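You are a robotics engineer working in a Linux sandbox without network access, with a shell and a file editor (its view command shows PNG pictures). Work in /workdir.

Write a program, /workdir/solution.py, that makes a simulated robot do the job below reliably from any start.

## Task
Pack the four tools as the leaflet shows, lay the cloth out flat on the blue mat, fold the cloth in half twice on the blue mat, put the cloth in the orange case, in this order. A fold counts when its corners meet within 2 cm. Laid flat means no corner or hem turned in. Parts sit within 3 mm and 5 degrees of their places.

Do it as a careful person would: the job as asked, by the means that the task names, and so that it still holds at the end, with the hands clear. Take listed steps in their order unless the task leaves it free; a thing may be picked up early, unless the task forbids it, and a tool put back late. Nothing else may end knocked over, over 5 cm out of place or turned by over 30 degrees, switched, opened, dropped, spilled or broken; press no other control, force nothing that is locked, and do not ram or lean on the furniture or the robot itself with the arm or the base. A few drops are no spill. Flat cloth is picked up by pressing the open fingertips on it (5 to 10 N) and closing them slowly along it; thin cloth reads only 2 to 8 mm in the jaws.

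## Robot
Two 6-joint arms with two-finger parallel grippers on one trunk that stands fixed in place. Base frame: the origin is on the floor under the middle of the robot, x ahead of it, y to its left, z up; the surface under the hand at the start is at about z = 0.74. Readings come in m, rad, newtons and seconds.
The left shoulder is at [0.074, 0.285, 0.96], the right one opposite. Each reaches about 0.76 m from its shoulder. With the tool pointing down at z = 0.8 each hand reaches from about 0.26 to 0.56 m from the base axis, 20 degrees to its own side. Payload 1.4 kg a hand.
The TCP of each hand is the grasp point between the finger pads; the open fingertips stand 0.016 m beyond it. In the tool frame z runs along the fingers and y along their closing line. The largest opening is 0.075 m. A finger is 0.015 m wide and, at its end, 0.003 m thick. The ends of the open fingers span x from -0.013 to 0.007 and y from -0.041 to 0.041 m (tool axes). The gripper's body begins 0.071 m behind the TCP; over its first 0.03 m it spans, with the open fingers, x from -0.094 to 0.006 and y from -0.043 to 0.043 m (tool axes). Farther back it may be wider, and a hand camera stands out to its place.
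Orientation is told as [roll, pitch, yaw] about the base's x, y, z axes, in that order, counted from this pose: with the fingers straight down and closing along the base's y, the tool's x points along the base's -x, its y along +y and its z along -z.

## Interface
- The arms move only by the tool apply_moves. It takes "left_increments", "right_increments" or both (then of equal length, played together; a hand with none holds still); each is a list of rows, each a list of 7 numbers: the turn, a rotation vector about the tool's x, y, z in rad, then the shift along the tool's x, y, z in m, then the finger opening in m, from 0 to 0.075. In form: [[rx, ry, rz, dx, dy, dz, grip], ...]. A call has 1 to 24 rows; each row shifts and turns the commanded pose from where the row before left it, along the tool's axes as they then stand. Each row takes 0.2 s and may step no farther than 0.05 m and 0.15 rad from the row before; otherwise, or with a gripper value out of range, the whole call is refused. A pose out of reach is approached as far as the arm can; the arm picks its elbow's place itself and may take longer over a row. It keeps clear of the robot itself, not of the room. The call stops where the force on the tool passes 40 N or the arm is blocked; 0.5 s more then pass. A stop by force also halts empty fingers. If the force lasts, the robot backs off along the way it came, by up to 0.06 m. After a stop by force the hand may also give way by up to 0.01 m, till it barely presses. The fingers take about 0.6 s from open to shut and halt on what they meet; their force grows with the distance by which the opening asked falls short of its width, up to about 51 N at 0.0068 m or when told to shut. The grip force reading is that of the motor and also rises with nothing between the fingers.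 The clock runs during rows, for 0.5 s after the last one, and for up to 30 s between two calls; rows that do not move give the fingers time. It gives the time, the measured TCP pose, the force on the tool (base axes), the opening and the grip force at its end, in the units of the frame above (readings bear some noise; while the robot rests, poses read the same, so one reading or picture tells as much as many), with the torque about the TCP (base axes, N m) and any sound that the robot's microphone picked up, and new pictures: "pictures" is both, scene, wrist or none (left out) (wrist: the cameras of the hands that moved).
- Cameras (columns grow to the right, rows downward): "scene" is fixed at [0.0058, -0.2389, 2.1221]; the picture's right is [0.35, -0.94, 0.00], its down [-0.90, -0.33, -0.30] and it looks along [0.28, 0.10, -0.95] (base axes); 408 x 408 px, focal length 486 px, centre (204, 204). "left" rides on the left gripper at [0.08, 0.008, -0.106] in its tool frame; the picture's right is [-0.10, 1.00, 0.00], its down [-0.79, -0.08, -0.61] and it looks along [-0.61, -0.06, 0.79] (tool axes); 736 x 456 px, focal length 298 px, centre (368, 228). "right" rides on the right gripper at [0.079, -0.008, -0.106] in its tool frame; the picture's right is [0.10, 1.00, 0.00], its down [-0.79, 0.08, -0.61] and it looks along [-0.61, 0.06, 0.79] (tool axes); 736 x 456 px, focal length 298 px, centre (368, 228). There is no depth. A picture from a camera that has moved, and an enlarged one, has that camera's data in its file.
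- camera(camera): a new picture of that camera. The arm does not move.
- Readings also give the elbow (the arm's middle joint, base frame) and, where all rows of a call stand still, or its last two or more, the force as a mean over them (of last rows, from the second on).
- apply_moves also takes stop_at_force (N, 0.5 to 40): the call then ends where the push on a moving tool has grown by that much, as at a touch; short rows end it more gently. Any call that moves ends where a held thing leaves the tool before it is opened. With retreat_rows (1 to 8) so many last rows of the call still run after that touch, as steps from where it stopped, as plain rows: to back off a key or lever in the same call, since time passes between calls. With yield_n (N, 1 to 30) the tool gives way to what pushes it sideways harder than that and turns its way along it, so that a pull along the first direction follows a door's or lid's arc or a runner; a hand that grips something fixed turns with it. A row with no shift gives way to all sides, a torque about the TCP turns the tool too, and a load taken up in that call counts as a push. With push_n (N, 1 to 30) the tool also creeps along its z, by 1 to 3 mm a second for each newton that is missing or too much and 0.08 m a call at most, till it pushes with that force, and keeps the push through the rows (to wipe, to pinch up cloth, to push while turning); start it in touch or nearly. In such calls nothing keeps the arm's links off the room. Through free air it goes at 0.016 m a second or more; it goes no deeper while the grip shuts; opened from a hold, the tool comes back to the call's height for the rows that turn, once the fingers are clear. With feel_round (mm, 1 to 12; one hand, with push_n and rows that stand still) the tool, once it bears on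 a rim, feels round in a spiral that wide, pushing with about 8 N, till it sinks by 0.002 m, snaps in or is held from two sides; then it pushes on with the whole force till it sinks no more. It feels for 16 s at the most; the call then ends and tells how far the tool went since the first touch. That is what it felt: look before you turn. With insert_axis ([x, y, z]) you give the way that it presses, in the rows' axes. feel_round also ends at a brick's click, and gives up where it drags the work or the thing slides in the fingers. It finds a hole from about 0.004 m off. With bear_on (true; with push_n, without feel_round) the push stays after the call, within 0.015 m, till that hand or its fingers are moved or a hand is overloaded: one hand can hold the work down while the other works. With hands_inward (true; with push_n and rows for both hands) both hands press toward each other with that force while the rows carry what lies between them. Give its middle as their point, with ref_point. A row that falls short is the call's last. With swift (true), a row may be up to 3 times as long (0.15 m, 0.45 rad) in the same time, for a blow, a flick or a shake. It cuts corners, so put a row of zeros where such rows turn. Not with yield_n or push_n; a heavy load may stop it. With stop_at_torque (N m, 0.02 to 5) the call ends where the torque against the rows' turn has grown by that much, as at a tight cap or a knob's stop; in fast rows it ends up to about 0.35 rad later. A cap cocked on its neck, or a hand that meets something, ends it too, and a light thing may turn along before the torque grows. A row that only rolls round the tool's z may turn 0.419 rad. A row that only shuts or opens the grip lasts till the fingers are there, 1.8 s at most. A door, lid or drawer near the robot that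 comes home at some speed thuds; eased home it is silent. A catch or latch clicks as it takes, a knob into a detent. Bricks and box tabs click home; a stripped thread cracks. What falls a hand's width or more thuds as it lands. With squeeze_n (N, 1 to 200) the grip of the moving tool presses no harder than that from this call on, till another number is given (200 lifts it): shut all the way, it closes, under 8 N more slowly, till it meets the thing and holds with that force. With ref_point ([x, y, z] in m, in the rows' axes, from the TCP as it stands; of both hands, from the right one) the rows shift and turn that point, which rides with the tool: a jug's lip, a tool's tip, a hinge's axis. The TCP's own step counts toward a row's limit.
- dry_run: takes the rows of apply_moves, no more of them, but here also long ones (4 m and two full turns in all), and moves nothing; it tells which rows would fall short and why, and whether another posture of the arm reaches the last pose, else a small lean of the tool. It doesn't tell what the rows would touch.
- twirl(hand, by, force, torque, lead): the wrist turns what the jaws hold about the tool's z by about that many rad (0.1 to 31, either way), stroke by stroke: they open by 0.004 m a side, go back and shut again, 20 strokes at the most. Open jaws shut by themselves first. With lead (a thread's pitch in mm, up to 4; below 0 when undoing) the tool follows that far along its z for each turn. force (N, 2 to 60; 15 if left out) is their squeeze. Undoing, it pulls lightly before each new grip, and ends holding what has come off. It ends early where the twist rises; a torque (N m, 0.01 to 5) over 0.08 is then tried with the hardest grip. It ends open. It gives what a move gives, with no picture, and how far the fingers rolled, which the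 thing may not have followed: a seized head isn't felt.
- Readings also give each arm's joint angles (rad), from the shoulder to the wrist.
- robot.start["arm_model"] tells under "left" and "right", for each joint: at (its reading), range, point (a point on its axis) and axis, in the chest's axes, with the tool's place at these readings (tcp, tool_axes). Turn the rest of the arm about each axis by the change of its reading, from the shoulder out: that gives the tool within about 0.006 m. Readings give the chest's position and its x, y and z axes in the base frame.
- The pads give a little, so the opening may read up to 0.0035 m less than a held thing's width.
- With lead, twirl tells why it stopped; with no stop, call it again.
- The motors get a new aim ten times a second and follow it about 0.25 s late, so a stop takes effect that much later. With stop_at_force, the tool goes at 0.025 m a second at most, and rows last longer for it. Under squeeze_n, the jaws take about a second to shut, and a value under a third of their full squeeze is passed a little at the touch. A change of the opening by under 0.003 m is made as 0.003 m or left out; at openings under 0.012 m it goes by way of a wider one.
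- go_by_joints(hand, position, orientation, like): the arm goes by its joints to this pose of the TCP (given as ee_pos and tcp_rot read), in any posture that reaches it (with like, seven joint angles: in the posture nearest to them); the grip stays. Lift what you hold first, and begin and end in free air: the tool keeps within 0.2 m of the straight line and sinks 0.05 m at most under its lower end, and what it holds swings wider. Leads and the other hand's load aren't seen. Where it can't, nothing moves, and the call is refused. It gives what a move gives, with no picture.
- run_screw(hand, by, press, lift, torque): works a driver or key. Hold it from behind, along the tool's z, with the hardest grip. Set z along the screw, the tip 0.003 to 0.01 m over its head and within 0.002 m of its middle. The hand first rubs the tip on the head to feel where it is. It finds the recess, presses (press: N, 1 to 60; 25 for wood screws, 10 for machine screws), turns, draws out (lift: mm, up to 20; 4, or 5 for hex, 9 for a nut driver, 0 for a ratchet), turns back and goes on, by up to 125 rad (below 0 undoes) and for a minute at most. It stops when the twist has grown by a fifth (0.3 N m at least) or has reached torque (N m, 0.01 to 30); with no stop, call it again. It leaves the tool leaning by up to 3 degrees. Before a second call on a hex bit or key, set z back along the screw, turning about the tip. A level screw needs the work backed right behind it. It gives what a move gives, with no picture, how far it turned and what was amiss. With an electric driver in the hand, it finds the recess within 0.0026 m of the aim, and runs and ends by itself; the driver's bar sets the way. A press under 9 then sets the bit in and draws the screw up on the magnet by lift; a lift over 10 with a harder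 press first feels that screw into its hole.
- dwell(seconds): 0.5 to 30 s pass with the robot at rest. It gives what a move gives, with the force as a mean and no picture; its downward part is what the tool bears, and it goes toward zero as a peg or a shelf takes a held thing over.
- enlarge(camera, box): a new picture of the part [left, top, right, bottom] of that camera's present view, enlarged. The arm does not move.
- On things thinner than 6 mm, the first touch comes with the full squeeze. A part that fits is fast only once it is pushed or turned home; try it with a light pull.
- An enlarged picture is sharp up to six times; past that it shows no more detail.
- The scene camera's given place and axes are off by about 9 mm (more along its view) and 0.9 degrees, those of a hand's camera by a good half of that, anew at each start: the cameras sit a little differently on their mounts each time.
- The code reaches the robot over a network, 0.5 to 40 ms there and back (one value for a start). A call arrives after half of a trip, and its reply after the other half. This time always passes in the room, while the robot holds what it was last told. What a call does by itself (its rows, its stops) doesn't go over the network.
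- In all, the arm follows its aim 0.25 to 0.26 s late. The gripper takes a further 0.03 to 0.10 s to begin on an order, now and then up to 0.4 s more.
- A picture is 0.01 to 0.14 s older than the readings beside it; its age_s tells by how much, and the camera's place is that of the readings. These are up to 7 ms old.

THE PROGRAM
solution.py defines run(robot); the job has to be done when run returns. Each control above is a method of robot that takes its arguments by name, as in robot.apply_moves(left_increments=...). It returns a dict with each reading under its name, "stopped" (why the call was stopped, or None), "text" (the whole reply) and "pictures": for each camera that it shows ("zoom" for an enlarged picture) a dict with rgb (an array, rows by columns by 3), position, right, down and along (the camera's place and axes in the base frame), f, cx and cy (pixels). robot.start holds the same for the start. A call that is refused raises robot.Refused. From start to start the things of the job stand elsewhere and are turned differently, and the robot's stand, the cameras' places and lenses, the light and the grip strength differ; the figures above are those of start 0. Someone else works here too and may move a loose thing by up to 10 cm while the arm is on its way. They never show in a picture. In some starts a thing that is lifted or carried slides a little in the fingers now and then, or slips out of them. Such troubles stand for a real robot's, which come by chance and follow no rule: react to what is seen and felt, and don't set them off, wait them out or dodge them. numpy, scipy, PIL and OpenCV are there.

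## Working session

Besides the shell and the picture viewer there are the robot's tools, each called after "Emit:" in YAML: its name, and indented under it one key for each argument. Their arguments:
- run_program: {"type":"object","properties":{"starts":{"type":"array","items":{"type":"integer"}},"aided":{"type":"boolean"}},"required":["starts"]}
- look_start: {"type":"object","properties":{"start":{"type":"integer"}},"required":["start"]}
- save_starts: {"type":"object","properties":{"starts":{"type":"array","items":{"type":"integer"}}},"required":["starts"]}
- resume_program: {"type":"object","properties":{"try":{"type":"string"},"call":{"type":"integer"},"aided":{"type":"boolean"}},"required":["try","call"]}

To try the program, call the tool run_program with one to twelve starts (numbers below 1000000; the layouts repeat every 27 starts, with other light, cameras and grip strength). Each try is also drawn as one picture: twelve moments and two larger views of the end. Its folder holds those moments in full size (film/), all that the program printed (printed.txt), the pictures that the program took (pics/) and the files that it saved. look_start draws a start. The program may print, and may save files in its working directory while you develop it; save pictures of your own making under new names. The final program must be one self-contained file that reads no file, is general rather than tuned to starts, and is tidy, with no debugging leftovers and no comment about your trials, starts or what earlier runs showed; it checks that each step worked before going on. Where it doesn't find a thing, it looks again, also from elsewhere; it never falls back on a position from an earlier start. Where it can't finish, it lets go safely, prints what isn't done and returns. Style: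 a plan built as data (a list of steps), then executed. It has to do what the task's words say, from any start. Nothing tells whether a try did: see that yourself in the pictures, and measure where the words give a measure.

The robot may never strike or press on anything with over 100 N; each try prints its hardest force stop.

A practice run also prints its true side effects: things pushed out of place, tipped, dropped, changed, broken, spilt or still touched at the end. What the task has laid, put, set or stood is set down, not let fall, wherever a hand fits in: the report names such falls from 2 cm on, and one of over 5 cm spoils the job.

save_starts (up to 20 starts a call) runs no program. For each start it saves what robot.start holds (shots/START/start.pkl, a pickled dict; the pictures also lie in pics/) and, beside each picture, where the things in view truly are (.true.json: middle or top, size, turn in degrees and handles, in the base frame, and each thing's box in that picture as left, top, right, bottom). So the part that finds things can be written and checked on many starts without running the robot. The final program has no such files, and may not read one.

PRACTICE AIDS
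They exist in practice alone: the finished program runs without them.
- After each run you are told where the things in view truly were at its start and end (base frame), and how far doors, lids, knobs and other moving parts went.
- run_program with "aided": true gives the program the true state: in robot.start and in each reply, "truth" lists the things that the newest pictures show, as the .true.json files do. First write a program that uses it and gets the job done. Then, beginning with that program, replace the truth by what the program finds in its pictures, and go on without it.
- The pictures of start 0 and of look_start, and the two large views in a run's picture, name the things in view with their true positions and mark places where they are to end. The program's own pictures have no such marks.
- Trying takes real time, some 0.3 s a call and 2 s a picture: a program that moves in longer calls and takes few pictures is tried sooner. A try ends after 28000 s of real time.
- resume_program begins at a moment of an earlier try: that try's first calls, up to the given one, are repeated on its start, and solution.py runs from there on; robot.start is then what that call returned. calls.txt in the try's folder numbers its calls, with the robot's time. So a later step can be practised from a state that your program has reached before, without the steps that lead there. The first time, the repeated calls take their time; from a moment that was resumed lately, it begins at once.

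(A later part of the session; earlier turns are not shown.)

```bash
cd /workdir/dev; cat src/70_cloth.py
```

```text
# ------------------------------------------------------- handling the cloth

HEM = 0.008
WIDE, FIRM = 0.044, 18.0
PINCH_TRIES = ((0.042, FIRM), (WIDE, FIRM), (0.052, FIRM))
# Places (x, y to the hand's side, z) and headings from which the hands watch a mat whose middle is at x = 0.41.
WATCHES = ((0.285, 0.115, 1.0, 0.0), (0.50, 0.14, 0.92, -1.5))


class Pinch:
    """A place to take the cloth, closing along a line give or take play.

    From a side, the outer finger stands just inside spot and does all the closing; else spot is their middle.
    The fingers may stand up to leeway from there so as to be wholly on the cloth.
    """

    def __init__(self, hand, spot, closing, wide_side=(0, 0), from_side=False, play=0.5, leeway=0.012, tilt=0.0):
        self.hand, self.spot, self.closing, self.wide_side = hand, spot, closing, np.asarray(wide_side)
        self.from_side, self.play, self.leeway, self.tilt = from_side, play, leeway, tilt

    def middle(self, width):
        return self.spot + self.from_side * self.closing * (width / 2 + HEM)

    def pose(self, middle, heading, tilt):
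        R = aim(heading, tilt)
        return at(np.broadcast_to(middle, R.shape[:-2] + (2,)), MAT_Z + TOE * np.abs(np.sin(tilt))) - TIP * R[..., 2], R

    def draw(self, R, width):
        """The hand's shift while it closes, which leaves the inner finger and the cloth under it at rest."""
        return self.from_side * np.sign(R[..., :2, 1] @ self.closing)[..., None] * R[..., 1] * width / 2

    def awkwardness(self, heading, tilt):
        turn = wrap(heading - bearing(left_of(self.closing)), np.pi)
        return (0.4 * (turn / self.play) ** 2 + (tilt - self.tilt) ** 2
                + 0.5 * (norm(self.wide_side) - along(heading) @ self.wide_side))


def plan_pinches(rig, sheet, pinches, width=PINCH_TRIES[0][0], stroke=(0.0, 0.0), force=10.0):
    """Poses by hand for one pinch or for two at once; None if there is no room for them."""
    middles = [pinch.middle(width) for pinch in pinches]

    def poses(angles):
        return {pinch.hand: pinch.pose(middles[k], *parts(angles[..., k, :])) for k, pinch in enumerate(pinches)}

    def lack(angles):
        postures, commands = {}, {}
        for pinch, (p, R) in zip(pinches, poses(angles).values()):
            arm = rig.arms[pinch.hand]
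            q = arm.joints_for(np.array([p + 0.035 * UP, p, p + pinch.draw(R, width) + at(stroke, 0.0)]), R)
            postures[pinch.hand], commands[pinch.hand] = q, np.concatenate([q[:1], arm.strained(q[1:], -force * UP)])
        return rig.lack(postures, width, gap=0.014, slack=0.05, commands=commands).max(0)

    def cost(angles):
        return 6 * lack(angles) ** 2 + sum(pinch.awkwardness(*parts(angles[..., k, :])) for k, pinch in enumerate(pinches))

    choices = [[(bearing(pinch.closing) + side * np.pi / 2, tilt) for side in (-1, 1) for tilt in (-0.45, -0.2, 0, 0.2, 0.45)]
               for pinch in pinches]
    best = minimise(cost, list(itertools.product(*choices)), [[pinch.play, 0.2] for pinch in pinches], count=60)
    middles = [middle + sheet.footing(pose, width, pinch.leeway)
               for middle, pinch, pose in zip(middles, pinches, poses(best).values())]
    if lack(best) > 0.6:
        best = minimise(cost, [best], 0.08, rounds=3, count=60)
    DBG.log("plan", np.round(np.degrees(best)).tolist(), round(lack(best), 2), round(cost(best), 2))  #dbg
    return poses(best) if lack(best) < 0.8 and cost(best) < 7 else None


def press_down(rig, poses, newtons, exactly=False):
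    """From just above, set the fingertips down at poses and press; exactly, by trial touches that show how far they miss."""
    def pressing(force):
        return {hand: (*rig.arms[hand].pressing(p - misses[hand], R, force), None) for hand, (p, R) in poses.items()}

    def descent():
        return [{hand: (p - misses[hand] + height * UP, R, None) for hand, (p, R) in poses.items()}
                for height in (0.014, 0.004)] + [pressing(3.0)]

    misses, stops = dict.fromkeys(poses, np.zeros(3)), None
    for _ in range(2 * exactly):
        rig.trace(descent(), step=0.02, rest=1)
        errors = {hand: at(rig.arms[hand].pose[0] - p, 0.0) for hand, (p, R) in poses.items()}
        DBG.log("touch", {h: np.round(e[:2] * 1000, 1).tolist() for h, e in errors.items()})  #dbg
        if max(map(norm, errors.values())) < 0.0023:
            stops = []
            break
        misses = {hand: misses[hand] + 0.9 * np.clip(errors[hand], -0.012, 0.012) for hand in poses}
    rig.trace((descent() if stops is None else stops) + [pressing(newtons)], step=0.02, rest=1)
    DBG.log("pressed", newtons, {h: np.round((rig.arms[h].pose[0] - poses[h][0]) * 1000).tolist() for h in poses})  #dbg


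def close_on_cloth(rig, poses, draws, width, force):
    """Shut the pressing fingers; if the robot stops, press again before going on."""
    def pressing(shares, grip):
        return {hand: (*rig.arms[hand].pressing(p + shares[hand] * draws[hand], R, force, 100 * draws[hand]), grip)
                for hand, (p, R) in poses.items()}

    poses = {hand: (at(rig.arms[hand].pose[0], p[2]), R) for hand, (p, R) in poses.items()}
    for _ in range(3):
        rows = 1 + int(max(rig.arms[hand].grip for hand in poses) / 0.0065) * any(draw.any() for draw in draws.values())
        if rig.trace([pressing(dict.fromkeys(poses, 1.0), 0.0)], rows=rows, rest=2):
            break
        rig.trace([pressing({hand: 1 - rig.arms[hand].grip / width for hand in poses}, None)], rows=2)
    DBG.log("shut", {h: (rig.arms[h].opening, np.round((rig.arms[h].pose[0] - poses[h][0] - draws[h]) * 1000).tolist()) for h in poses})  #dbg


def take_cloth(rig, sheet, pinches, tries=PINCH_TRIES, exactly=False):
    """Pinch the cloth and lift it a little."""
    for width, force in tries:
        poses = plan_pinches(rig, sheet, pinches, width, force=force)
        if poses is None:
            break
        rig.travel({hand: (p + 0.035 * UP, R, width) for hand, (p, R) in poses.items()}, rest=1)
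        sheet = sheet.trimmed([rig.look(hand, learn=False) for hand in poses], 0.94 if exactly else 0.5)
        for pinch in pinches:
            p, R = poses[pinch.hand]
            poses[pinch.hand] = p + at(sheet.footing((p, R), width, pinch.leeway), 0.0), R
        press_down(rig, poses, force, exactly)
        close_on_cloth(rig, poses, {pinch.hand: pinch.draw(poses[pinch.hand][1], width) for pinch in pinches}, width, force)
        rig.shift(poses, 0.025 * UP, step=0.02, rest=1)
        DBG.log("PINCH", width, {h: (rig.arms[h].opening, np.round(np.degrees(attitude(R)[:2])).tolist(), np.round(p[:2], 3).tolist()) for h, (p, R) in poses.items()})  #dbg
        pinches = [pinch for pinch in pinches if not rig.arms[pinch.hand].holding]
        if not pinches:
            return
    raise Trouble("the cloth could not be pinched")


def carry_cloth(rig, stops, **options):
    """Take the cloth through stops of {hand: (fingertips, heading)}."""
    rig.carry([{hand: (tip, (heading, 0, 0)) for hand, (tip, heading) in stop.items()} for stop in stops], **options)
    if not all(rig.arms[hand].holding for hand in stops[0]):
        raise Trouble("the cloth slipped out of the fingers")


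def run_up(rig, end, way, depth):
    """Where the hands begin to draw out a hanging cloth along the base's x axis."""
    return np.array([np.clip(end[0] - way[0] * (depth + 0.06), 0.235, rig.mat[0] + 0.21), end[1]])


def lay_out(rig, depth, start, end, across, doubled=False):
    """Let the cloth hang to a depth between the hands, and draw it out while their middle goes from start to end.

    The left hand ends to the across side. A doubled cloth is lifted clear before it is moved; any other is pulled taut.
    """
    def hands_line():
        return (rig.arms["left"].tip - rig.arms["right"].tip)[:2]

    def stop(point, span, share=1.0):
        half = at(along(bearing(line) + share * turn) * span / 2, 0.0)
        return {hand: (point + SIDE[hand] * half, headings[hand] + share * turn) for hand in SIDE}

    middle, line = (rig.arms["left"].tip + rig.arms["right"].tip) / 2, hands_line()
    turn = wrap(bearing(across) - bearing(line))
    headings = {hand: attitude(arm.pose[1])[0] for hand, arm in rig.arms.items()}
    span, top, floor, stops = norm(line), MAT_Z + depth + 0.045, 0.024, []
    if doubled:
        span, middle[2], floor = span + 0.004, top - 0.015, 0.011
        stops = [stop(middle, span, 0.0)]
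    for u in np.linspace(0.15, 1, 6):
        point = at(middle[:2] + (start - middle[:2]) * u ** 2, middle[2] + (top - middle[2]) * np.sin(u * np.pi / 2))
        stops.append(stop(point, span, min(1.0, 1.3 * u)))
    carry_cloth(rig, stops, rest=2)
    for _ in range(0 if doubled else 4):
        span = norm(hands_line()) + 0.055
        carry_cloth(rig, [stop(at(start, top), span)], step=0.012, rest=1)
        DBG.log("stretch", round(span, 3), round(norm(hands_line()), 3))  #dbg
        if span - norm(hands_line()) > 0.024 or span > 1.4 * CLOTH:
            span = norm(hands_line()) + 0.016
            break
    DBG.cloth("hung")  #dbg
    carry_cloth(rig, [stop(at(start + share * (end - start), MAT_Z + z), span) for share, z in (
        (0.0, depth + 0.02), (0.3, 0.72 * depth), (0.6, 0.36 * depth + floor / 3), (0.87, floor + 0.006), (1.0, floor))],
        step=0.028)
    DBG.cloth("laid")  #dbg
    return norm(hands_line())


def topple_ridge(rig, hands, outward, **options):
    """Open so that the inner finger stays and then brushes the pinched ridge over."""
    rig.shift(hands, at(0.02 * outward, 0.003), grip=0.04, rows=4, rest=1, **options)
    rig.shift(hands, at(0.025 * outward, 0.006), at(0.03 * outward, 0.06), step=0.018, **options)
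    DBG.cloth("released")  #dbg


def press_hem_flat(rig, sheet, outward, width=0.046, force=6.0):
    """Set the pinched corners down, press them, and open while drawing them outward."""
    stroke = (width / 2 + 0.012) * outward
    starts = {hand: arm.tip[:2] - 0.012 * outward for hand, arm in rig.arms.items()}
    poses = plan_pinches(rig, sheet, [Pinch(hand, start + stroke, outward, -8 * rig.arms[hand].pose[1][:2, 0], play=0.6, leeway=0.0)
                                      for hand, start in starts.items()], width)
    if poses is None:
        return topple_ridge(rig, SIDE, outward)
    rig.trace([{hand: (*rig.arms[hand].pressing(p - at(stroke, 0.0), R, force), 0.0) for hand, (p, R) in poses.items()}],
              step=0.012, rest=1)
    rig.trace([{hand: (*rig.arms[hand].pressing(p, R, force, 2.0 * outward), width) for hand, (p, R) in poses.items()}],
              rows=8, rest=2)
    rig.shift(SIDE, 0.06 * UP, step=0.025)
    DBG.cloth("released")  #dbg


def unpinch(rig, width=0.044):
    """Set pinched ridges down and spread them again."""
    poses = {hand: arm.pressing(arm.pose[0] + (MAT_Z + 0.004 - arm.tip[2]) * UP, arm.pose[1], 5.0)
             for hand, arm in rig.arms.items() if arm.holding}
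    if poses:
        rig.trace([{hand: (*pose, None) for hand, pose in poses.items()}], step=0.015)
        rig.trace([{hand: (*pose, width) for hand, pose in poses.items()}], rows=5, rest=1)
        rig.shift(poses, 0.05 * UP)


def lift_hands(rig, hands):
    for hand in hands:
        if rig.arms[hand].tip[2] < MAT_Z + 0.05:
            rig.shift([hand], (MAT_Z + 0.085 - rig.arms[hand].tip[2]) * UP)


def put_cloth_down(rig):
    """Lower whatever the hands still hold of the cloth onto the mat, and let go."""
    rig.recover()
    holding = {hand: arm for hand, arm in rig.arms.items() if arm.holding}
    lift_hands(rig, [hand for hand in SIDE if hand not in holding])
    if any(arm.tip[2] > MAT_Z + 0.05 for arm in holding.values()):
        for hand in SIDE.keys() - holding:
            rig.park(hand)
        middle = np.mean([arm.tip[:2] for arm in holding.values()], 0)
        shift = site_on_mat(rig, np.maximum(middle, [0.36, -1.0]), 0.1) - middle
        rig.carry([{hand: (arm.tip + share * at(shift, MAT_Z + 0.02 - arm.tip[2]), (attitude(arm.pose[1])[0], 0, 0))
                    for hand, arm in holding.items()} for share in (0.25, 0.5, 0.75, 1.0)])
    unpinch(rig)


def patch_of_table(middle, half_x, half_y):
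    spots = at(middle, MAT_Z) + box(np.linspace(-half_x, half_x, 5), np.linspace(-half_y, half_y, 5), (0,))
    return spots[spots[:, 0] > 0.19]


def complete_sheet(rig, views, hands):
    """The cloth's outline, with more views of whatever part of it is hidden."""
    sheet = Sheet(views)
    for _ in range(2):
        if len(sheet.hidden) < 12:
            break
        spots = at(sheet.hidden[::len(sheet.hidden) // 12], MAT_Z)
        hand = min(hands, key=lambda h: norm(spots.mean(0) - shoulder(h)))
        sheet = Sheet(sheet.views + [rig.survey(hand, spots, (0.25, 0.45), upright=2)])
    return sheet


def watch_mat(rig):
    """The cloth's outline as both hands see it from above the mat's near side and from above its far corners."""
    views = []
    for x, aside, z, heading in sorted(WATCHES, key=lambda watch: abs(watch[0] - rig.arms["left"].tip[0])):
        x += (rig.mat[0] - 0.41) * 3 * (x - 0.285)
        wishes = {hand: ([x, 0.8 * rig.mat[1] + side * aside, z], (side * heading, 0, 0)) for hand, side in SIDE.items()}
        poses, _ = rig.posed(wishes, {hand: (None, aim(*angles)) for hand, (_, angles) in wishes.items()}, OPEN, gap=0.03)
        rig.travel({hand: (*pose, None) for hand, pose in poses.items()}, rest=1)
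        views += [rig.look(hand) for hand in SIDE]
    try:
        return complete_sheet(rig, views, SIDE)
    except Trouble:
        return find_cloth(rig)


def watch_patch(rig, hand, patch):
    """The cloth's outline on a patch of the table, from two sides."""
    view = rig.survey(hand, patch, (0.25, 0.45), upright=2)
    return Sheet([view, rig.survey(hand, patch, (0.25, 0.45), upright=2, away_from=[view.p])])


def find_cloth(rig):
    """Look for the cloth beside the mat, on it and in the case."""
    for shift in ([0.0, 0.33], [0.0, 0.05], [-0.05, -0.28], [0.1, 0.45], [-0.05, 0.55]):
        hand = "left" if shift[1] > 0 else "right"
        rig.park(OTHER[hand])
        view = rig.survey(hand, patch_of_table(rig.mat[:2] + shift, 0.15, 0.17), (0.3, 0.5), upright=2)
        try:
            rough = Sheet([view])
        except Trouble:
            continue
        spots = at(rough.rim[::len(rough.rim) // 20], MAT_Z)
        return complete_sheet(rig, [view, rig.survey(hand, spots, (0.3, 0.5), upright=2, away_from=[view.p])], [hand])
    raise Trouble("the cloth is nowhere to be seen")


# -------------------------------------------------------- spreading the cloth

def site_on_mat(rig, wanted, half, margin=0.022):
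    """The place nearest to a wanted one at which a thing of some half size lies on the mat."""
    play = np.maximum(MAT_HALF - half - margin, 0)
    return np.clip(wanted, rig.mat[:2] - play, rig.mat[:2] + play)


def cloth_site(rig):
    return site_on_mat(rig, [0.40, max(0.0, 0.02 + rig.mat[1] / 2)], CLOTH / 2)


def hem_pinch(hand, corner, other_end, inward, doubled):
    """A pinch at one end of an edge whose ridge runs along that edge; farther in, it takes only the top layer."""
    deep = 0.022 * (doubled and corner.angle > 1.15)
    way = unit(other_end - corner.point)
    return Pinch(hand, corner.point + (0.014 + deep) * way + deep * inward, inward, 0.3 * way, from_side=True, leeway=0.024)


def lay_by_hem(rig, sheet, way):
    """Lay the cloth, held at both ends of an edge, a little beyond its site. Gives the side that trailed."""
    hem, site = 0.048, cloth_site(rig)
    site[0] = np.clip(site[0] + 0.04 * way[0], 0.36, 0.44)
    end = site + way * (CLOTH / 2 - hem - 0.012)
    lay_out(rig, CLOTH - hem, run_up(rig, end, way, CLOTH - hem), end, left_of(AHEAD))
    press_hem_flat(rig, sheet, way)
    return -way


def fetch_cloth(rig, sheet):
    """Lift the cloth straight up from in or beside the case, and draw it out on the mat."""
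    rig.park("left")
    spots = sheet.spots(sheet.mask)[::20]
    room = np.min([block.distance(at(spots, MAT_Z + 0.01)) for block in rig.blocks[CASE.name]], 0)
    spot = spots[np.minimum(room - 0.03, sheet.depth(spots) - 0.01).argmax()]
    take_cloth(rig, sheet, [Pinch("right", spot, left_of(AHEAD), 0.5 * AHEAD, play=1.5)])
    x, y = 0.36, rig.mat[1]
    carry_cloth(rig, [{"right": (tip, 0.3)} for tip in (at(spot, 0.9), at(spot, 1.0), (0.34, spot[1], 1.14), (x, y - 0.1, 1.14),
                                                       (x, y - 0.03, 0.98), (x, y + 0.08, 0.8))])
    put_cloth_down(rig)


def open_crumple(rig, sheet, tried):
    """Find an edge of a crumpled cloth and lay it out by that edge. Gives the side that trailed.

    Drawn out by a tip, the cloth ends in a corner; spread between tip and corner, a third corner trails.
    """
    rig.park("right")
    tips = sorted(sheet.corners(), key=lambda c: min(c.flaw, 0.9 + 0.5 * c.angle) - 8 * norm(c.point - sheet.middle)
                  + sum(norm(c.point - spot) < 0.03 for spot in tried))
    pinches = (Pinch("left", tip.point + 0.02 * tip.inward, left_of(tip.inward), -0.3 * tip.inward, play=1.0) for tip in tips)
    pinch = next((pinch for pinch in pinches if plan_pinches(rig, sheet, [pinch])), None)
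    if pinch is None:
        raise Trouble("no tip of the cloth is in reach")
    tried.append(pinch.spot)
    take_cloth(rig, sheet, [pinch], ((0.040, 10.0),) + PINCH_TRIES[1:])
    left, y = rig.arms["left"], max(rig.mat[1] - 0.17, -0.13)
    heading = attitude(left.pose[1])[0]
    carry_cloth(rig, [{"left": stop} for stop in (
        (at(left.tip, 0.86), heading), ((0.18 + left.tip[0] / 2, left.tip[1], 1.02), heading / 2),
        ((0.36, (left.tip[1] + y) / 2, 1.13), 0.0), ((0.33, y + 0.04, 1.16), -0.3), ((0.32, y, 1.15), -0.4))], rest=2)
    carry_cloth(rig, [{"left": stop} for stop in (
        ((0.34, y + 0.07, 1.09), -0.2), ((0.38, y + 0.19, 0.99), 0.3), ((0.42, y + 0.3, 0.87), 0.8), ((0.45, y + 0.39, 0.77), 1.2))])
    DBG.cloth("drawn")  #dbg

    sheet = watch_patch(rig, "right", patch_of_table([0.35, y + 0.1], 0.09, 0.11))
    tail = Corner(sheet, int(norm(sheet.rim - left.tip[:2]).argmax()))
    side = int(tail.lengths[1] > tail.lengths[0])
    edge = tail.stretches[side]
    spot = edge[min(len(edge) - 8, 25)] if len(edge) > 20 else tail.point
    inward = unit(unit(left.tip[:2] - spot) + (1 - 2 * side) * left_of(unit(edge[-1] - edge[0])))
    take_cloth(rig, sheet, [Pinch("right", spot + 0.02 * inward, left_of(inward), play=1.2, leeway=0.016)])
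    y = max(rig.mat[1] + 0.03, 0.02)
    end = np.array([0.30, y])
    span = lay_out(rig, 0.22, run_up(rig, end, -AHEAD, 0.22), end, left_of(AHEAD))
    topple_ridge(rig, ["right"], -AHEAD)

    sheet = watch_patch(rig, "right", patch_of_table([0.46, y], 0.09, 0.13))
    corners = [c for c in sheet.corners() if norm(c.point - left.tip[:2]) > 0.15] or sheet.corners()
    apex = max(corners, key=lambda c: c.point[0] - 0.015 * min(c.flaw, 2) + 0.2 * min(norm(c.point - left.tip[:2]), CLOTH))
    DBG.log("apex", round(span, 3), np.round(apex.point, 3), round(apex.flaw, 1))  #dbg
    inward = left_of(unit(left.tip[:2] - apex.point))
    take_cloth(rig, sheet, [hem_pinch("right", apex, left.tip[:2], inward, span > 1.12 * CLOTH)])
    return lay_by_hem(rig, sheet, AHEAD)


def likely_edges(sheet, trailing):
    """Pairs of corners, with the cloth on their left, likeliest to be the ends of an edge first; not the one just held."""
    hindmost = (sheet.rim @ trailing).max()
    edges = []
    for first, second in itertools.permutations(sheet.corners(), 2):
        ends = np.array([first.point, second.point])
        length, inward = norm(ends[1] - ends[0]), left_of(unit(ends[1] - ends[0]))
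        beyond = ((ends[0] - sheet.rim) @ inward).max()
        doubt = (2 * abs(length - CLOTH) + 1.2 * beyond + 0.02 * (min(first.flaw, 2.5) + min(second.flaw, 2.5))
                 + 0.1 * (hindmost - ends @ trailing).sum() + 0.015 * abs(inward[1]) * (sheet.area > 0.8))
        if length > 0.19 and doubt < 0.3 and inward @ trailing < 0.7:
            edges.append((doubt, first, second))
    return [edge[1:] for edge in sorted(edges, key=lambda edge: edge[0])]


def lay_by_edge(rig, sheet, trailing, doubled):
    """Lift the cloth by both ends of an edge and lay it on its site. Gives the side that trailed, or None."""
    for ends in likely_edges(sheet, trailing)[:4]:
        inward = left_of(unit(ends[1].point - ends[0].point))
        shares = [(("right", "left"), AHEAD), (("left", "right"), -AHEAD)][::1 if inward[0] < 0 else -1]
        for hands, way in shares[:1 if abs(inward[0]) > 0.6 else 2]:
            pinches = [hem_pinch(hands[k], ends[k], ends[1 - k].point, inward, doubled) for k in (0, 1)]
            if plan_pinches(rig, sheet, pinches, force=FIRM):
                DBG.log("edge", np.round([c.point for c in ends], 3).tolist(), doubled, way[0])  #dbg
                take_cloth(rig, sheet, pinches)
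                return lay_by_hem(rig, sheet, way)
    return None


def slide_cloth(rig, sheet, stroke, width=0.07, force=4.5):
    """Press on the edge that faces a way and draw the cloth along, which unrolls what is turned under behind.

    Tells whether the hands had room for it.
    """
    way = unit(stroke)
    right, left = sheet.quad(way)[1:3]
    shares = ({hand: 0.5 + 0.28 * side * np.sign(way[0]) for hand, side in SIDE.items()} if abs(way[0]) > 0.7
              else {"left" if way[1] > 0 else "right": 0.5})
    poses = plan_pinches(rig, sheet, [Pinch(hand, right + share * (left - right) - 0.016 * way, unit(left - right), play=0.4, leeway=0.03)
                                      for hand, share in shares.items()], width, stroke + 0.02 * way, force)
    DBG.log("slide", np.round(stroke, 3), poses is not None)  #dbg
    if poses is None:
        return False
    rig.travel({hand: (p + 0.035 * UP, R, width) for hand, (p, R) in poses.items()})
    press_down(rig, poses, force)
    rig.trace([{hand: (*rig.arms[hand].pressing(p + at(stroke, 0.0), R, force, 0.9 * force * way), None)
                for hand, (p, R) in poses.items()}], step=0.012, rest=1)
    DBG.log("stroke", round(norm(stroke), 3), [round((rig.arms[h].pose[0] - p)[:2] @ way, 3) for h, (p, R) in poses.items()])  #dbg
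    rig.shift(poses, 0.04 * UP, step=0.025)
    DBG.cloth("stroked")  #dbg
    return True


def room_on_mat(rig, sheet, way):
    """How far the cloth can slide along one of the base's axes before it leaves the mat or comes under the trunk."""
    border = place((0, 0, -rig.mat[2]), sheet.rim - rig.mat[:2]) @ way
    room = np.abs(way) @ MAT_HALF - 0.003 - border.max()
    return min(room, sheet.rim[:, 0].min() - 0.195) if way[0] < 0 else room


def unevenness(sheet):
    """How far the outline is from a whole square; up to one, the cloth lies flat."""
    lengths, dents, bulges = sheet.sides()
    return max((1 - sheet.area) / 0.035, (CLOTH - lengths.min()) / 0.014, dents.max() / 0.009, bulges.max() / 0.013)


def lies_square(sheet):
    """Whether the cloth lies open and along the mat's sides, but for a hem or a corner."""
    lengths, frame = sheet.sides()[0], sheet.frame()
    return (sheet.area > 0.8 and lengths.min() > CLOTH - 0.075 and lengths.max() < CLOTH + 0.03
            and abs(bearing(frame[1] - frame[0])) < 0.3)


def centring_stroke(rig, sheet):
    """The slide that brings a flat cloth onto its site, or None if it lies well there."""
    offset = cloth_site(rig) - sheet.middle
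    for way in (AHEAD, -AHEAD, left_of(AHEAD), -left_of(AHEAD)):
        if room_on_mat(rig, sheet, -way) < 0 or offset @ way > 0.045:
            return np.clip(offset @ way + 0.005, 0.025, 0.06) * way
    return None


def smoothing_stroke(rig, sheet, trailing):
    """The slide that unrolls most: away from the hem that was held, or from a side's hem if the cloth is too narrow."""
    square, (_, dents, bulges) = sheet.square(), sheet.sides()
    short, narrow = CLOTH - norm(np.roll(square, -1, 0) - square).reshape(2, 2).mean(0)
    way = trailing
    if narrow > max(short, 0.012):
        way = left_of(AHEAD) * (1 if dents[0] + bulges[0] > dents[2] + bulges[2] else -1)
    way = way if room_on_mat(rig, sheet, way) > 0.018 else -way
    DBG.log("smooth", round(short, 3), round(narrow, 3), way)  #dbg
    return min(room_on_mat(rig, sheet, way) + 0.004, 0.055) * way


class Spreading:
    """What has been done to the cloth since it was last a crumple."""

    def __init__(self, rig):
        self.rig, self.tips, self.areas = rig, [], []
        self.trailing, self.just_laid, self.slides = -AHEAD, False, 0

    def slide(self, sheet, stroke):
        self.just_laid, self.slides = False, self.slides + 1
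        if stroke[0]:
            self.trailing = unit(stroke)
        return slide_cloth(self.rig, sheet, stroke)

    def lay(self, sheet):
        """Lay the cloth by an edge; where that has led nowhere, start afresh from a tip."""
        areas, hint = self.areas + [sheet.area], self.trailing * self.just_laid
        self.areas, self.just_laid, self.slides, trailing = areas, False, 0, None
        if sheet.middle[1] < self.rig.mat[1] - 0.13:
            return fetch_cloth(self.rig, sheet)
        stuck = len(areas) > 3 and sheet.area < min(0.6, max(areas[:-3]) + 0.05)
        if (np.abs(sheet.middle - self.rig.mat[:2]) < MAT_HALF).all() and not stuck:
            trailing = lay_by_edge(self.rig, sheet, hint, len(areas) > 1 and sheet.area < min(0.62, areas[-2] + 0.04))
        if trailing is None:
            self.areas, trailing = [], open_crumple(self.rig, sheet, self.tips)
        self.trailing, self.just_laid = trailing, True


def spread_cloth(rig):
    """Lay the cloth out and smooth it, again and again if need be, till its outline is a whole square on the mat."""
    spreading, look = Spreading(rig), find_cloth if rig.sheet is None else watch_mat
    for turn in range(30):
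        try:
            rig.sheet = sheet = look(rig)
            look, stroke = watch_mat, None
            DBG.checkpoint(sheet_views=[v.n for v in sheet.views], spreading={k: v for k, v in vars(spreading).items() if k != "rig"})  #dbg
            if lies_square(sheet) and unevenness(sheet) < 1 + max(turn - 12, 0) / 25:
                stroke = centring_stroke(rig, sheet)
                if stroke is None:
                    DBG.log("FLAT"); DBG.cloth("flat")  #dbg
                    return
            elif lies_square(sheet) and spreading.slides < 4:
                stroke = smoothing_stroke(rig, sheet, spreading.trailing)
            if stroke is None or spreading.slides > 6 or not spreading.slide(sheet, stroke):
                spreading.lay(sheet)
        except Trouble as trouble:
            DBG.log("TROUBLE", trouble, where(trouble))  #dbg
            put_cloth_down(rig)
    raise Trouble("the cloth does not lie flat")
```

```bash
cd /workdir/dev; cat src/75_fold.py
```

```text
# ------------------------------------------------ folding and stowing the cloth

SLANT, SPINEWARD = along(np.radians([55, -55]))
FOOTHOLD, STRIP = 0.002, 0.008


def check_fold(rig, ahead, breadth):
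    """Make sure that the cloth's outline is half a cloth long toward ahead, and of the given breadth."""
    rig.sheet = watch_mat(rig)
    DBG.cloth("once" if breadth > 0.2 else "twice"); DBG.checkpoint(sheet_views=[v.n for v in rig.sheet.views])  #dbg
    lengths, dents, bulges = rig.sheet.sides(ahead)
    errors = lengths - [CLOTH / 2, breadth, CLOTH / 2, breadth]
    if errors.min() < -0.028 or errors.max() > 0.02 or max(dents.max(), bulges.max()) > 0.02:
        raise Trouble("the fold is not neat")


def lay_doubled(rig, site, way):
    """Lay the cloth, which hangs from its middle line, on a site, with that line toward way."""
    depth = CLOTH / 2 - 0.015
    end = site + (depth - CLOTH / 4) * way
    lay_out(rig, depth, end - (depth + 0.04) * way, end, left_of(way), doubled=True)


def fold_once(rig):
    """Lift the cloth by its middle line and lay it down doubled, at a slant that lets both hands get at it again."""
    pinches = []
    for hand, side in (("right", 0), ("left", 2)):
        spot, inward = rig.sheet.side_middle(AHEAD, side)
        can_turn = abs(wrap(bearing(inward) + bearing(SLANT) - bearing(spot - shoulder(hand)[:2]))) < 2.1
        pinches.append(Pinch(hand, spot + 0.014 * inward, left_of(inward), (2 if can_turn else -2) * inward, play=0.1, leeway=0.0))
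    take_cloth(rig, rig.sheet, pinches, [(WIDE, FIRM)], exactly=True)
    DBG.cloth("pinched")  #dbg
    half = (np.abs(left_of(SLANT)) / 2 + SLANT / 4) * CLOTH
    lay_doubled(rig, site_on_mat(rig, [0.42, 0.02 + rig.mat[1] / 3], half, margin=0.009), SLANT)
    topple_ridge(rig, SIDE, SLANT)
    check_fold(rig, SLANT, CLOTH)


def edge_seen(view, spot, inward, level=MAT_Z):
    """Where the cloth begins on the line through a spot, and how much of it is bare up to an upper layer's edge."""
    lanes, steps = np.linspace(-0.016, 0.016, 17), np.arange(-0.035, 0.06, 0.0004)
    pixels = view.pixels(at(spot + lanes[:, None, None] * left_of(inward) + steps[:, None] * inward, level))
    first = ndimage.median_filter((view.sample(is_yellowish(view.rgb), pixels) > 0.5).argmax(1), 5)
    if first.min() == 0:
        raise Trouble("the cloth has been moved")
    shade = np.log(view.sample(cv2.blur(view.rgb[..., :2].sum(-1), (5, 1)), pixels) + 10)
    line = np.abs(ndimage.convolve1d(shade, np.r_[0.5, [0] * 3, -1, [0] * 3, 0.5])).clip(0, 0.06)
    inside = np.arange(8, 50)
    line = np.take_along_axis(line, np.minimum(first[:, None] + inside, len(steps) - 1), 1)
    ends = [functools.reduce(lambda score, lane: ndimage.maximum_filter1d(score, 5) + lane, line[::way]) for way in (1, -1)]
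    DBG.log("line", [round(0.4 * inside[end.argmax()], 1) for end in ends], round(ends[0].max() / len(lanes), 3), round(float(np.median(line)), 3))  #dbg
    bare = 0.0004 * min(inside[end.argmax()] for end in ends) * (ends[0].max() > 0.04 * len(lanes))
    return spot + np.percentile(steps[first], 75) * inward, bare


def toe_pose(spot, R):
    """The TCP's place when the narrow side of the fingertips stands on the mat at a spot."""
    return at(spot, MAT_Z) - R @ [TOE, 0.0, TIP]


def toe_of(arm):
    return arm.pose[0] + arm.pose[1] @ [TOE, 0.0, TIP]


def push_upper_layer(rig, R, spot, stroke):
    """Stroke the upper layer back from the doubled cloth's open edge."""
    arm, p = rig.arms["right"], toe_pose(spot, R)
    press_down(rig, {"right": (p, R)}, 5.0)
    start = at(arm.pose[0], p[2])
    rig.go("right", *arm.pressing(start + at(stroke, 0.0), R, 5.0, 2.5 * unit(stroke)), step=0.007, rest=1)
    DBG.log("pushed", np.round((start - p) * 1000), round((arm.pose[0] - start)[:2] @ unit(stroke), 4))  #dbg
    rig.go("right", arm.pose[0] + 0.02 * UP, R, step=0.02)
    DBG.cloth("bared")  #dbg


def stand_on_lower_layer(rig, R, edge, inward):
    """Press the right fingertips just inside the doubled cloth's open edge, on a strip that is bared of the upper layer."""
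    arm, target, pushed = rig.arms["right"], edge + FOOTHOLD * inward, 0.0
    for _ in range(10):
        press_down(rig, {"right": (toe_pose(target, R), R)}, FIRM)
        toe = toe_of(arm)
        seen, bare = edge_seen(rig.look("right", closely=True), toe[:2], inward, toe[2] - 0.001)
        bare = max(bare, 0.5 * pushed - max((seen - edge) @ inward, 0))
        error = toe[:2] - edge - ((seen - edge) @ inward + FOOTHOLD) * inward
        DBG.log("toe", np.round([error @ inward, error @ left_of(inward), (seen - edge) @ inward, bare], 4) * 1000)  #dbg
        if bare >= STRIP + max(error @ inward, 0) and abs(error @ inward) < 0.0023 and norm(error) < 0.0035:
            return seen
        target = target - 0.75 * np.clip(error, -0.012, 0.012)
        if bare < STRIP:
            stroke = STRIP + 0.006 - bare
            rig.go("right", arm.pose[0] + 0.012 * UP, R, step=0.025)
            push_upper_layer(rig, R, seen + (bare + 0.02) * inward, stroke * inward)
            pushed += stroke
    raise Trouble("the lower layer could not be bared")


def take_open_edge(rig, R, edge, inward):
    """Pinch the doubled cloth at its open edge. A pinch takes only the layer that it stands on and what lies above."""
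    edge = stand_on_lower_layer(rig, R, edge_seen(rig.look("right", learn=False), edge, inward)[0], inward)
    close_on_cloth(rig, {"right": (toe_pose(edge, R), R)}, {"right": np.zeros(3)}, WIDE, FIRM)
    rig.shift(["right"], 0.025 * UP, step=0.02, rest=1)
    view = rig.look("right", learn=False)
    beneath = place((*edge, bearing(inward)), box(np.linspace(0.012, 0.022, 5), np.linspace(-0.015, 0.015, 9), (MAT_Z,)))
    left_behind = view.sample(is_yellowish(view.rgb), view.pixels(beneath)).mean()
    DBG.log("beneath", round(left_behind, 2), rig.arms["right"].opening); DBG.cloth("edge")  #dbg
    if left_behind > 0.75 or not rig.arms["right"].holding:
        raise Trouble("the lower layer could not be pinched")


def fold_again(rig):
    """Lift the doubled cloth by its short middle line and lay it down in four layers."""
    (edge, inward), (crease, back) = rig.sheet.side_middle(SLANT, 3), rig.sheet.side_middle(SLANT, 1)
    poses = plan_pinches(rig, rig.sheet, [
        Pinch("right", edge + 0.014 * inward, left_of(inward), 9 * inward, play=0.1, leeway=0.0, tilt=0.4),
        Pinch("left", crease + 0.011 * back, left_of(back), 2 * back, play=0.1, leeway=0.0)], WIDE, 0.02 * inward, FIRM)
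    if poses is None:
        raise Trouble("the hands have no room at the doubled cloth")
    rig.travel({hand: (p + 0.035 * UP, R, WIDE) for hand, (p, R) in poses.items()}, rest=1)
    take_open_edge(rig, poses["right"][1], edge, inward)
    p, R = poses["left"]
    if R[:2, 0] @ back < 0:
        p = toe_pose(edge_seen(rig.look("left", learn=False), crease, back, MAT_Z + 0.002)[0] + 0.003 * back, R)
    press_down(rig, {"left": (p, R)}, FIRM, exactly=True)
    close_on_cloth(rig, {"left": (p, R)}, {"left": np.zeros(3)}, WIDE, FIRM)
    rig.shift(["left"], 0.025 * UP, step=0.02)
    DBG.cloth("pinched"); rig.look("right", learn=False); rig.look("left", learn=False)  #dbg
    if not rig.arms["left"].holding:
        raise Trouble("the crease could not be pinched")
    lay_doubled(rig, site_on_mat(rig, [max(rig.mat[0] - 0.06, 0.355), 0.02 + 0.7 * rig.mat[1]], CLOTH / 4 + 0.03), SPINEWARD)
    rig.shift(SIDE, np.zeros(3), grip=0.026, rows=2, rest=1)
    rig.shift(SIDE, 0.07 * UP, step=0.018)
    check_fold(rig, SPINEWARD, CLOTH / 2)


def take_spine(rig, sheet, width=0.034, bank=0.9):
    """Bank the right hand, push its lower finger along the mat to the folded cloth's spine, and shut it there."""
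    def pose(angles, inside, height=0.0):
        R = aim(*parts(angles))
        lower_tip = turned(R, np.array([0.0, 0.0, TIP]) - np.sign(R[..., 2, 1:2]) * [0.0, width / 2 + 0.0035, 0.0])
        return at(spine + inside * inward, MAT_Z + height) - lower_tip + TOE * np.abs(R[..., 2, :1]) * UP, R

    def cost(angles):
        postures = np.array([arm.joints_for(*pose(angles, *where)) for where in ((-0.015, 0.03), (0.012, 0.0))])
        return (norm((angles - wanted) / [0.5, 0.3, 0.5]) ** 2
                + 6 * rig.lack({"right": postures}, width, gap=0.014, slack=0.05).max(0) ** 2)

    arm, (spine, inward) = rig.arms["right"], sheet.side_middle(SPINEWARD, 1)
    wanted = np.array([bearing(-left_of(inward)), 0.0, bank])
    angles = minimise(cost, [wanted], 0.2)
    DBG.log("scoop", np.round(np.degrees(angles - wanted)), round(cost(angles), 2))  #dbg
    rig.travel({"right": (*pose(angles, -0.015, 0.035), width)}, rest=1)
    sheet.trimmed([rig.look("right", learn=False)], 0.85)
    press_down(rig, {"right": pose(angles, -0.012)}, 2.5)
    inside = 0.012
    for _ in range(3):
        rig.go("right", *arm.pressing(*pose(angles, inside), 2.5, 2.0 * inward), step=0.007, rest=1)
        short = (pose(angles, 0.004)[0] - arm.pose[0])[:2] @ inward
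        DBG.log("slid", round(short, 4))  #dbg
        if short < 0.004:
            break
        inside += min(short, 0.012)
    rig.set_grip("right", 0.0, rest=2)
    rig.carry([{"right": (arm.tip + at(0.008 * inward, 0.025), (angles[0], 0, 0.3))}], step=0.02, rest=1)
    if not arm.holding:
        raise Trouble("the folded cloth could not be pinched")
    return inward


def stow_cloth(rig):
    """Draw the folded cloth by its spine over the rim into the case, so low that it trails flat."""
    rig.park("left")
    find_case(rig)
    middle, inward = rig.poses[CASE.name][0][:2], take_spine(rig, rig.sheet)
    rig.look("right", learn=False); DBG.cloth("taken")  #dbg
    arm, way, drag = rig.arms["right"], -left_of(AHEAD), 0.12
    tail, last_tail = arm.tip[:2] + drag * inward, middle + (CLOTH / 4 - 0.01 - drag) * way
    reach = norm(last_tail - tail)
    curve = interpolate.CubicHermiteSpline([0, 1], [tail, last_tail], [-0.7 * reach * inward, 1.3 * reach * way])
    heading, stops = attitude(arm.pose[1])[0] - bearing(-inward), []
    for share in np.linspace(0, 1, 16)[1:]:
        forward_way = unit(curve(share, 1))
        spot = curve(share) + drag * forward_way
        height = np.interp((spot - middle) @ way, [-0.19, -0.13, -0.03, 0.03, 0.06], [0.04, 0.07, 0.075, 0.045, 0.012])
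        stops.append({"right": (at(spot, MAT_Z + height), heading + bearing(forward_way))})
    carry_cloth(rig, stops, step=0.018)
    rig.shift(["right"], np.zeros(3), grip=0.03, rows=2, rest=1)
    rig.shift(["right"], 0.08 * UP, step=0.018)
    DBG.cloth("stowed")  #dbg


def check_case(rig):
    """Make sure that the cloth lies folded on the case's floor."""
    p, R = pose = rig.poses[CASE.name]
    walls = [carried(box((x - half_x, x + half_x), (y - half_y, y + half_y), (0, top - TABLE_Z)), *pose)
             for (x, y), (half_x, half_y), top in CASE_WALLS]
    spots, views = patch_of_table(p[:2] + [0.02, 0.0], 0.11, 0.09), []
    for _ in range(3):
        views.append(rig.survey("right", spots, (0.22, 0.35), upright=2, away_from=[view.p for view in views]))
    sheet = Sheet([view.behind(walls) for view in views], FLOOR_Z + 0.004)
    DBG.log("incase", np.round(np.abs((at(sheet.rim, 0.0) - p) @ R)[:, :2].max(0), 3)); sheet.sides(-left_of(AHEAD))  #dbg
    if np.abs((at(sheet.rim, 0.0) - p) @ R)[:, :2].max() > 0.11 or not 0.21 < sheet.area < 0.32:
        raise Trouble("the cloth does not lie folded in the case")


def check_tools(rig):
    """Make sure that all tools are still down in their pockets."""
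    spots, views = [chained(rig.poses[CASE.name], tool.pocket)[0] + rise * UP for tool in TOOLS for rise in (0, tool.height)], []
    astray = TOOLS
    while astray and len(views) < 3:
        views.append(rig.survey("right", spots, (0.25, 0.45), lowest=0.92, away_from=[view.p for view in views]))
        astray = [tool for tool in astray if not is_packed(rig, tool, views[-1:])]
    if astray:
        raise Trouble("not in its pocket: " + ", ".join(tool.name for tool in astray))
```

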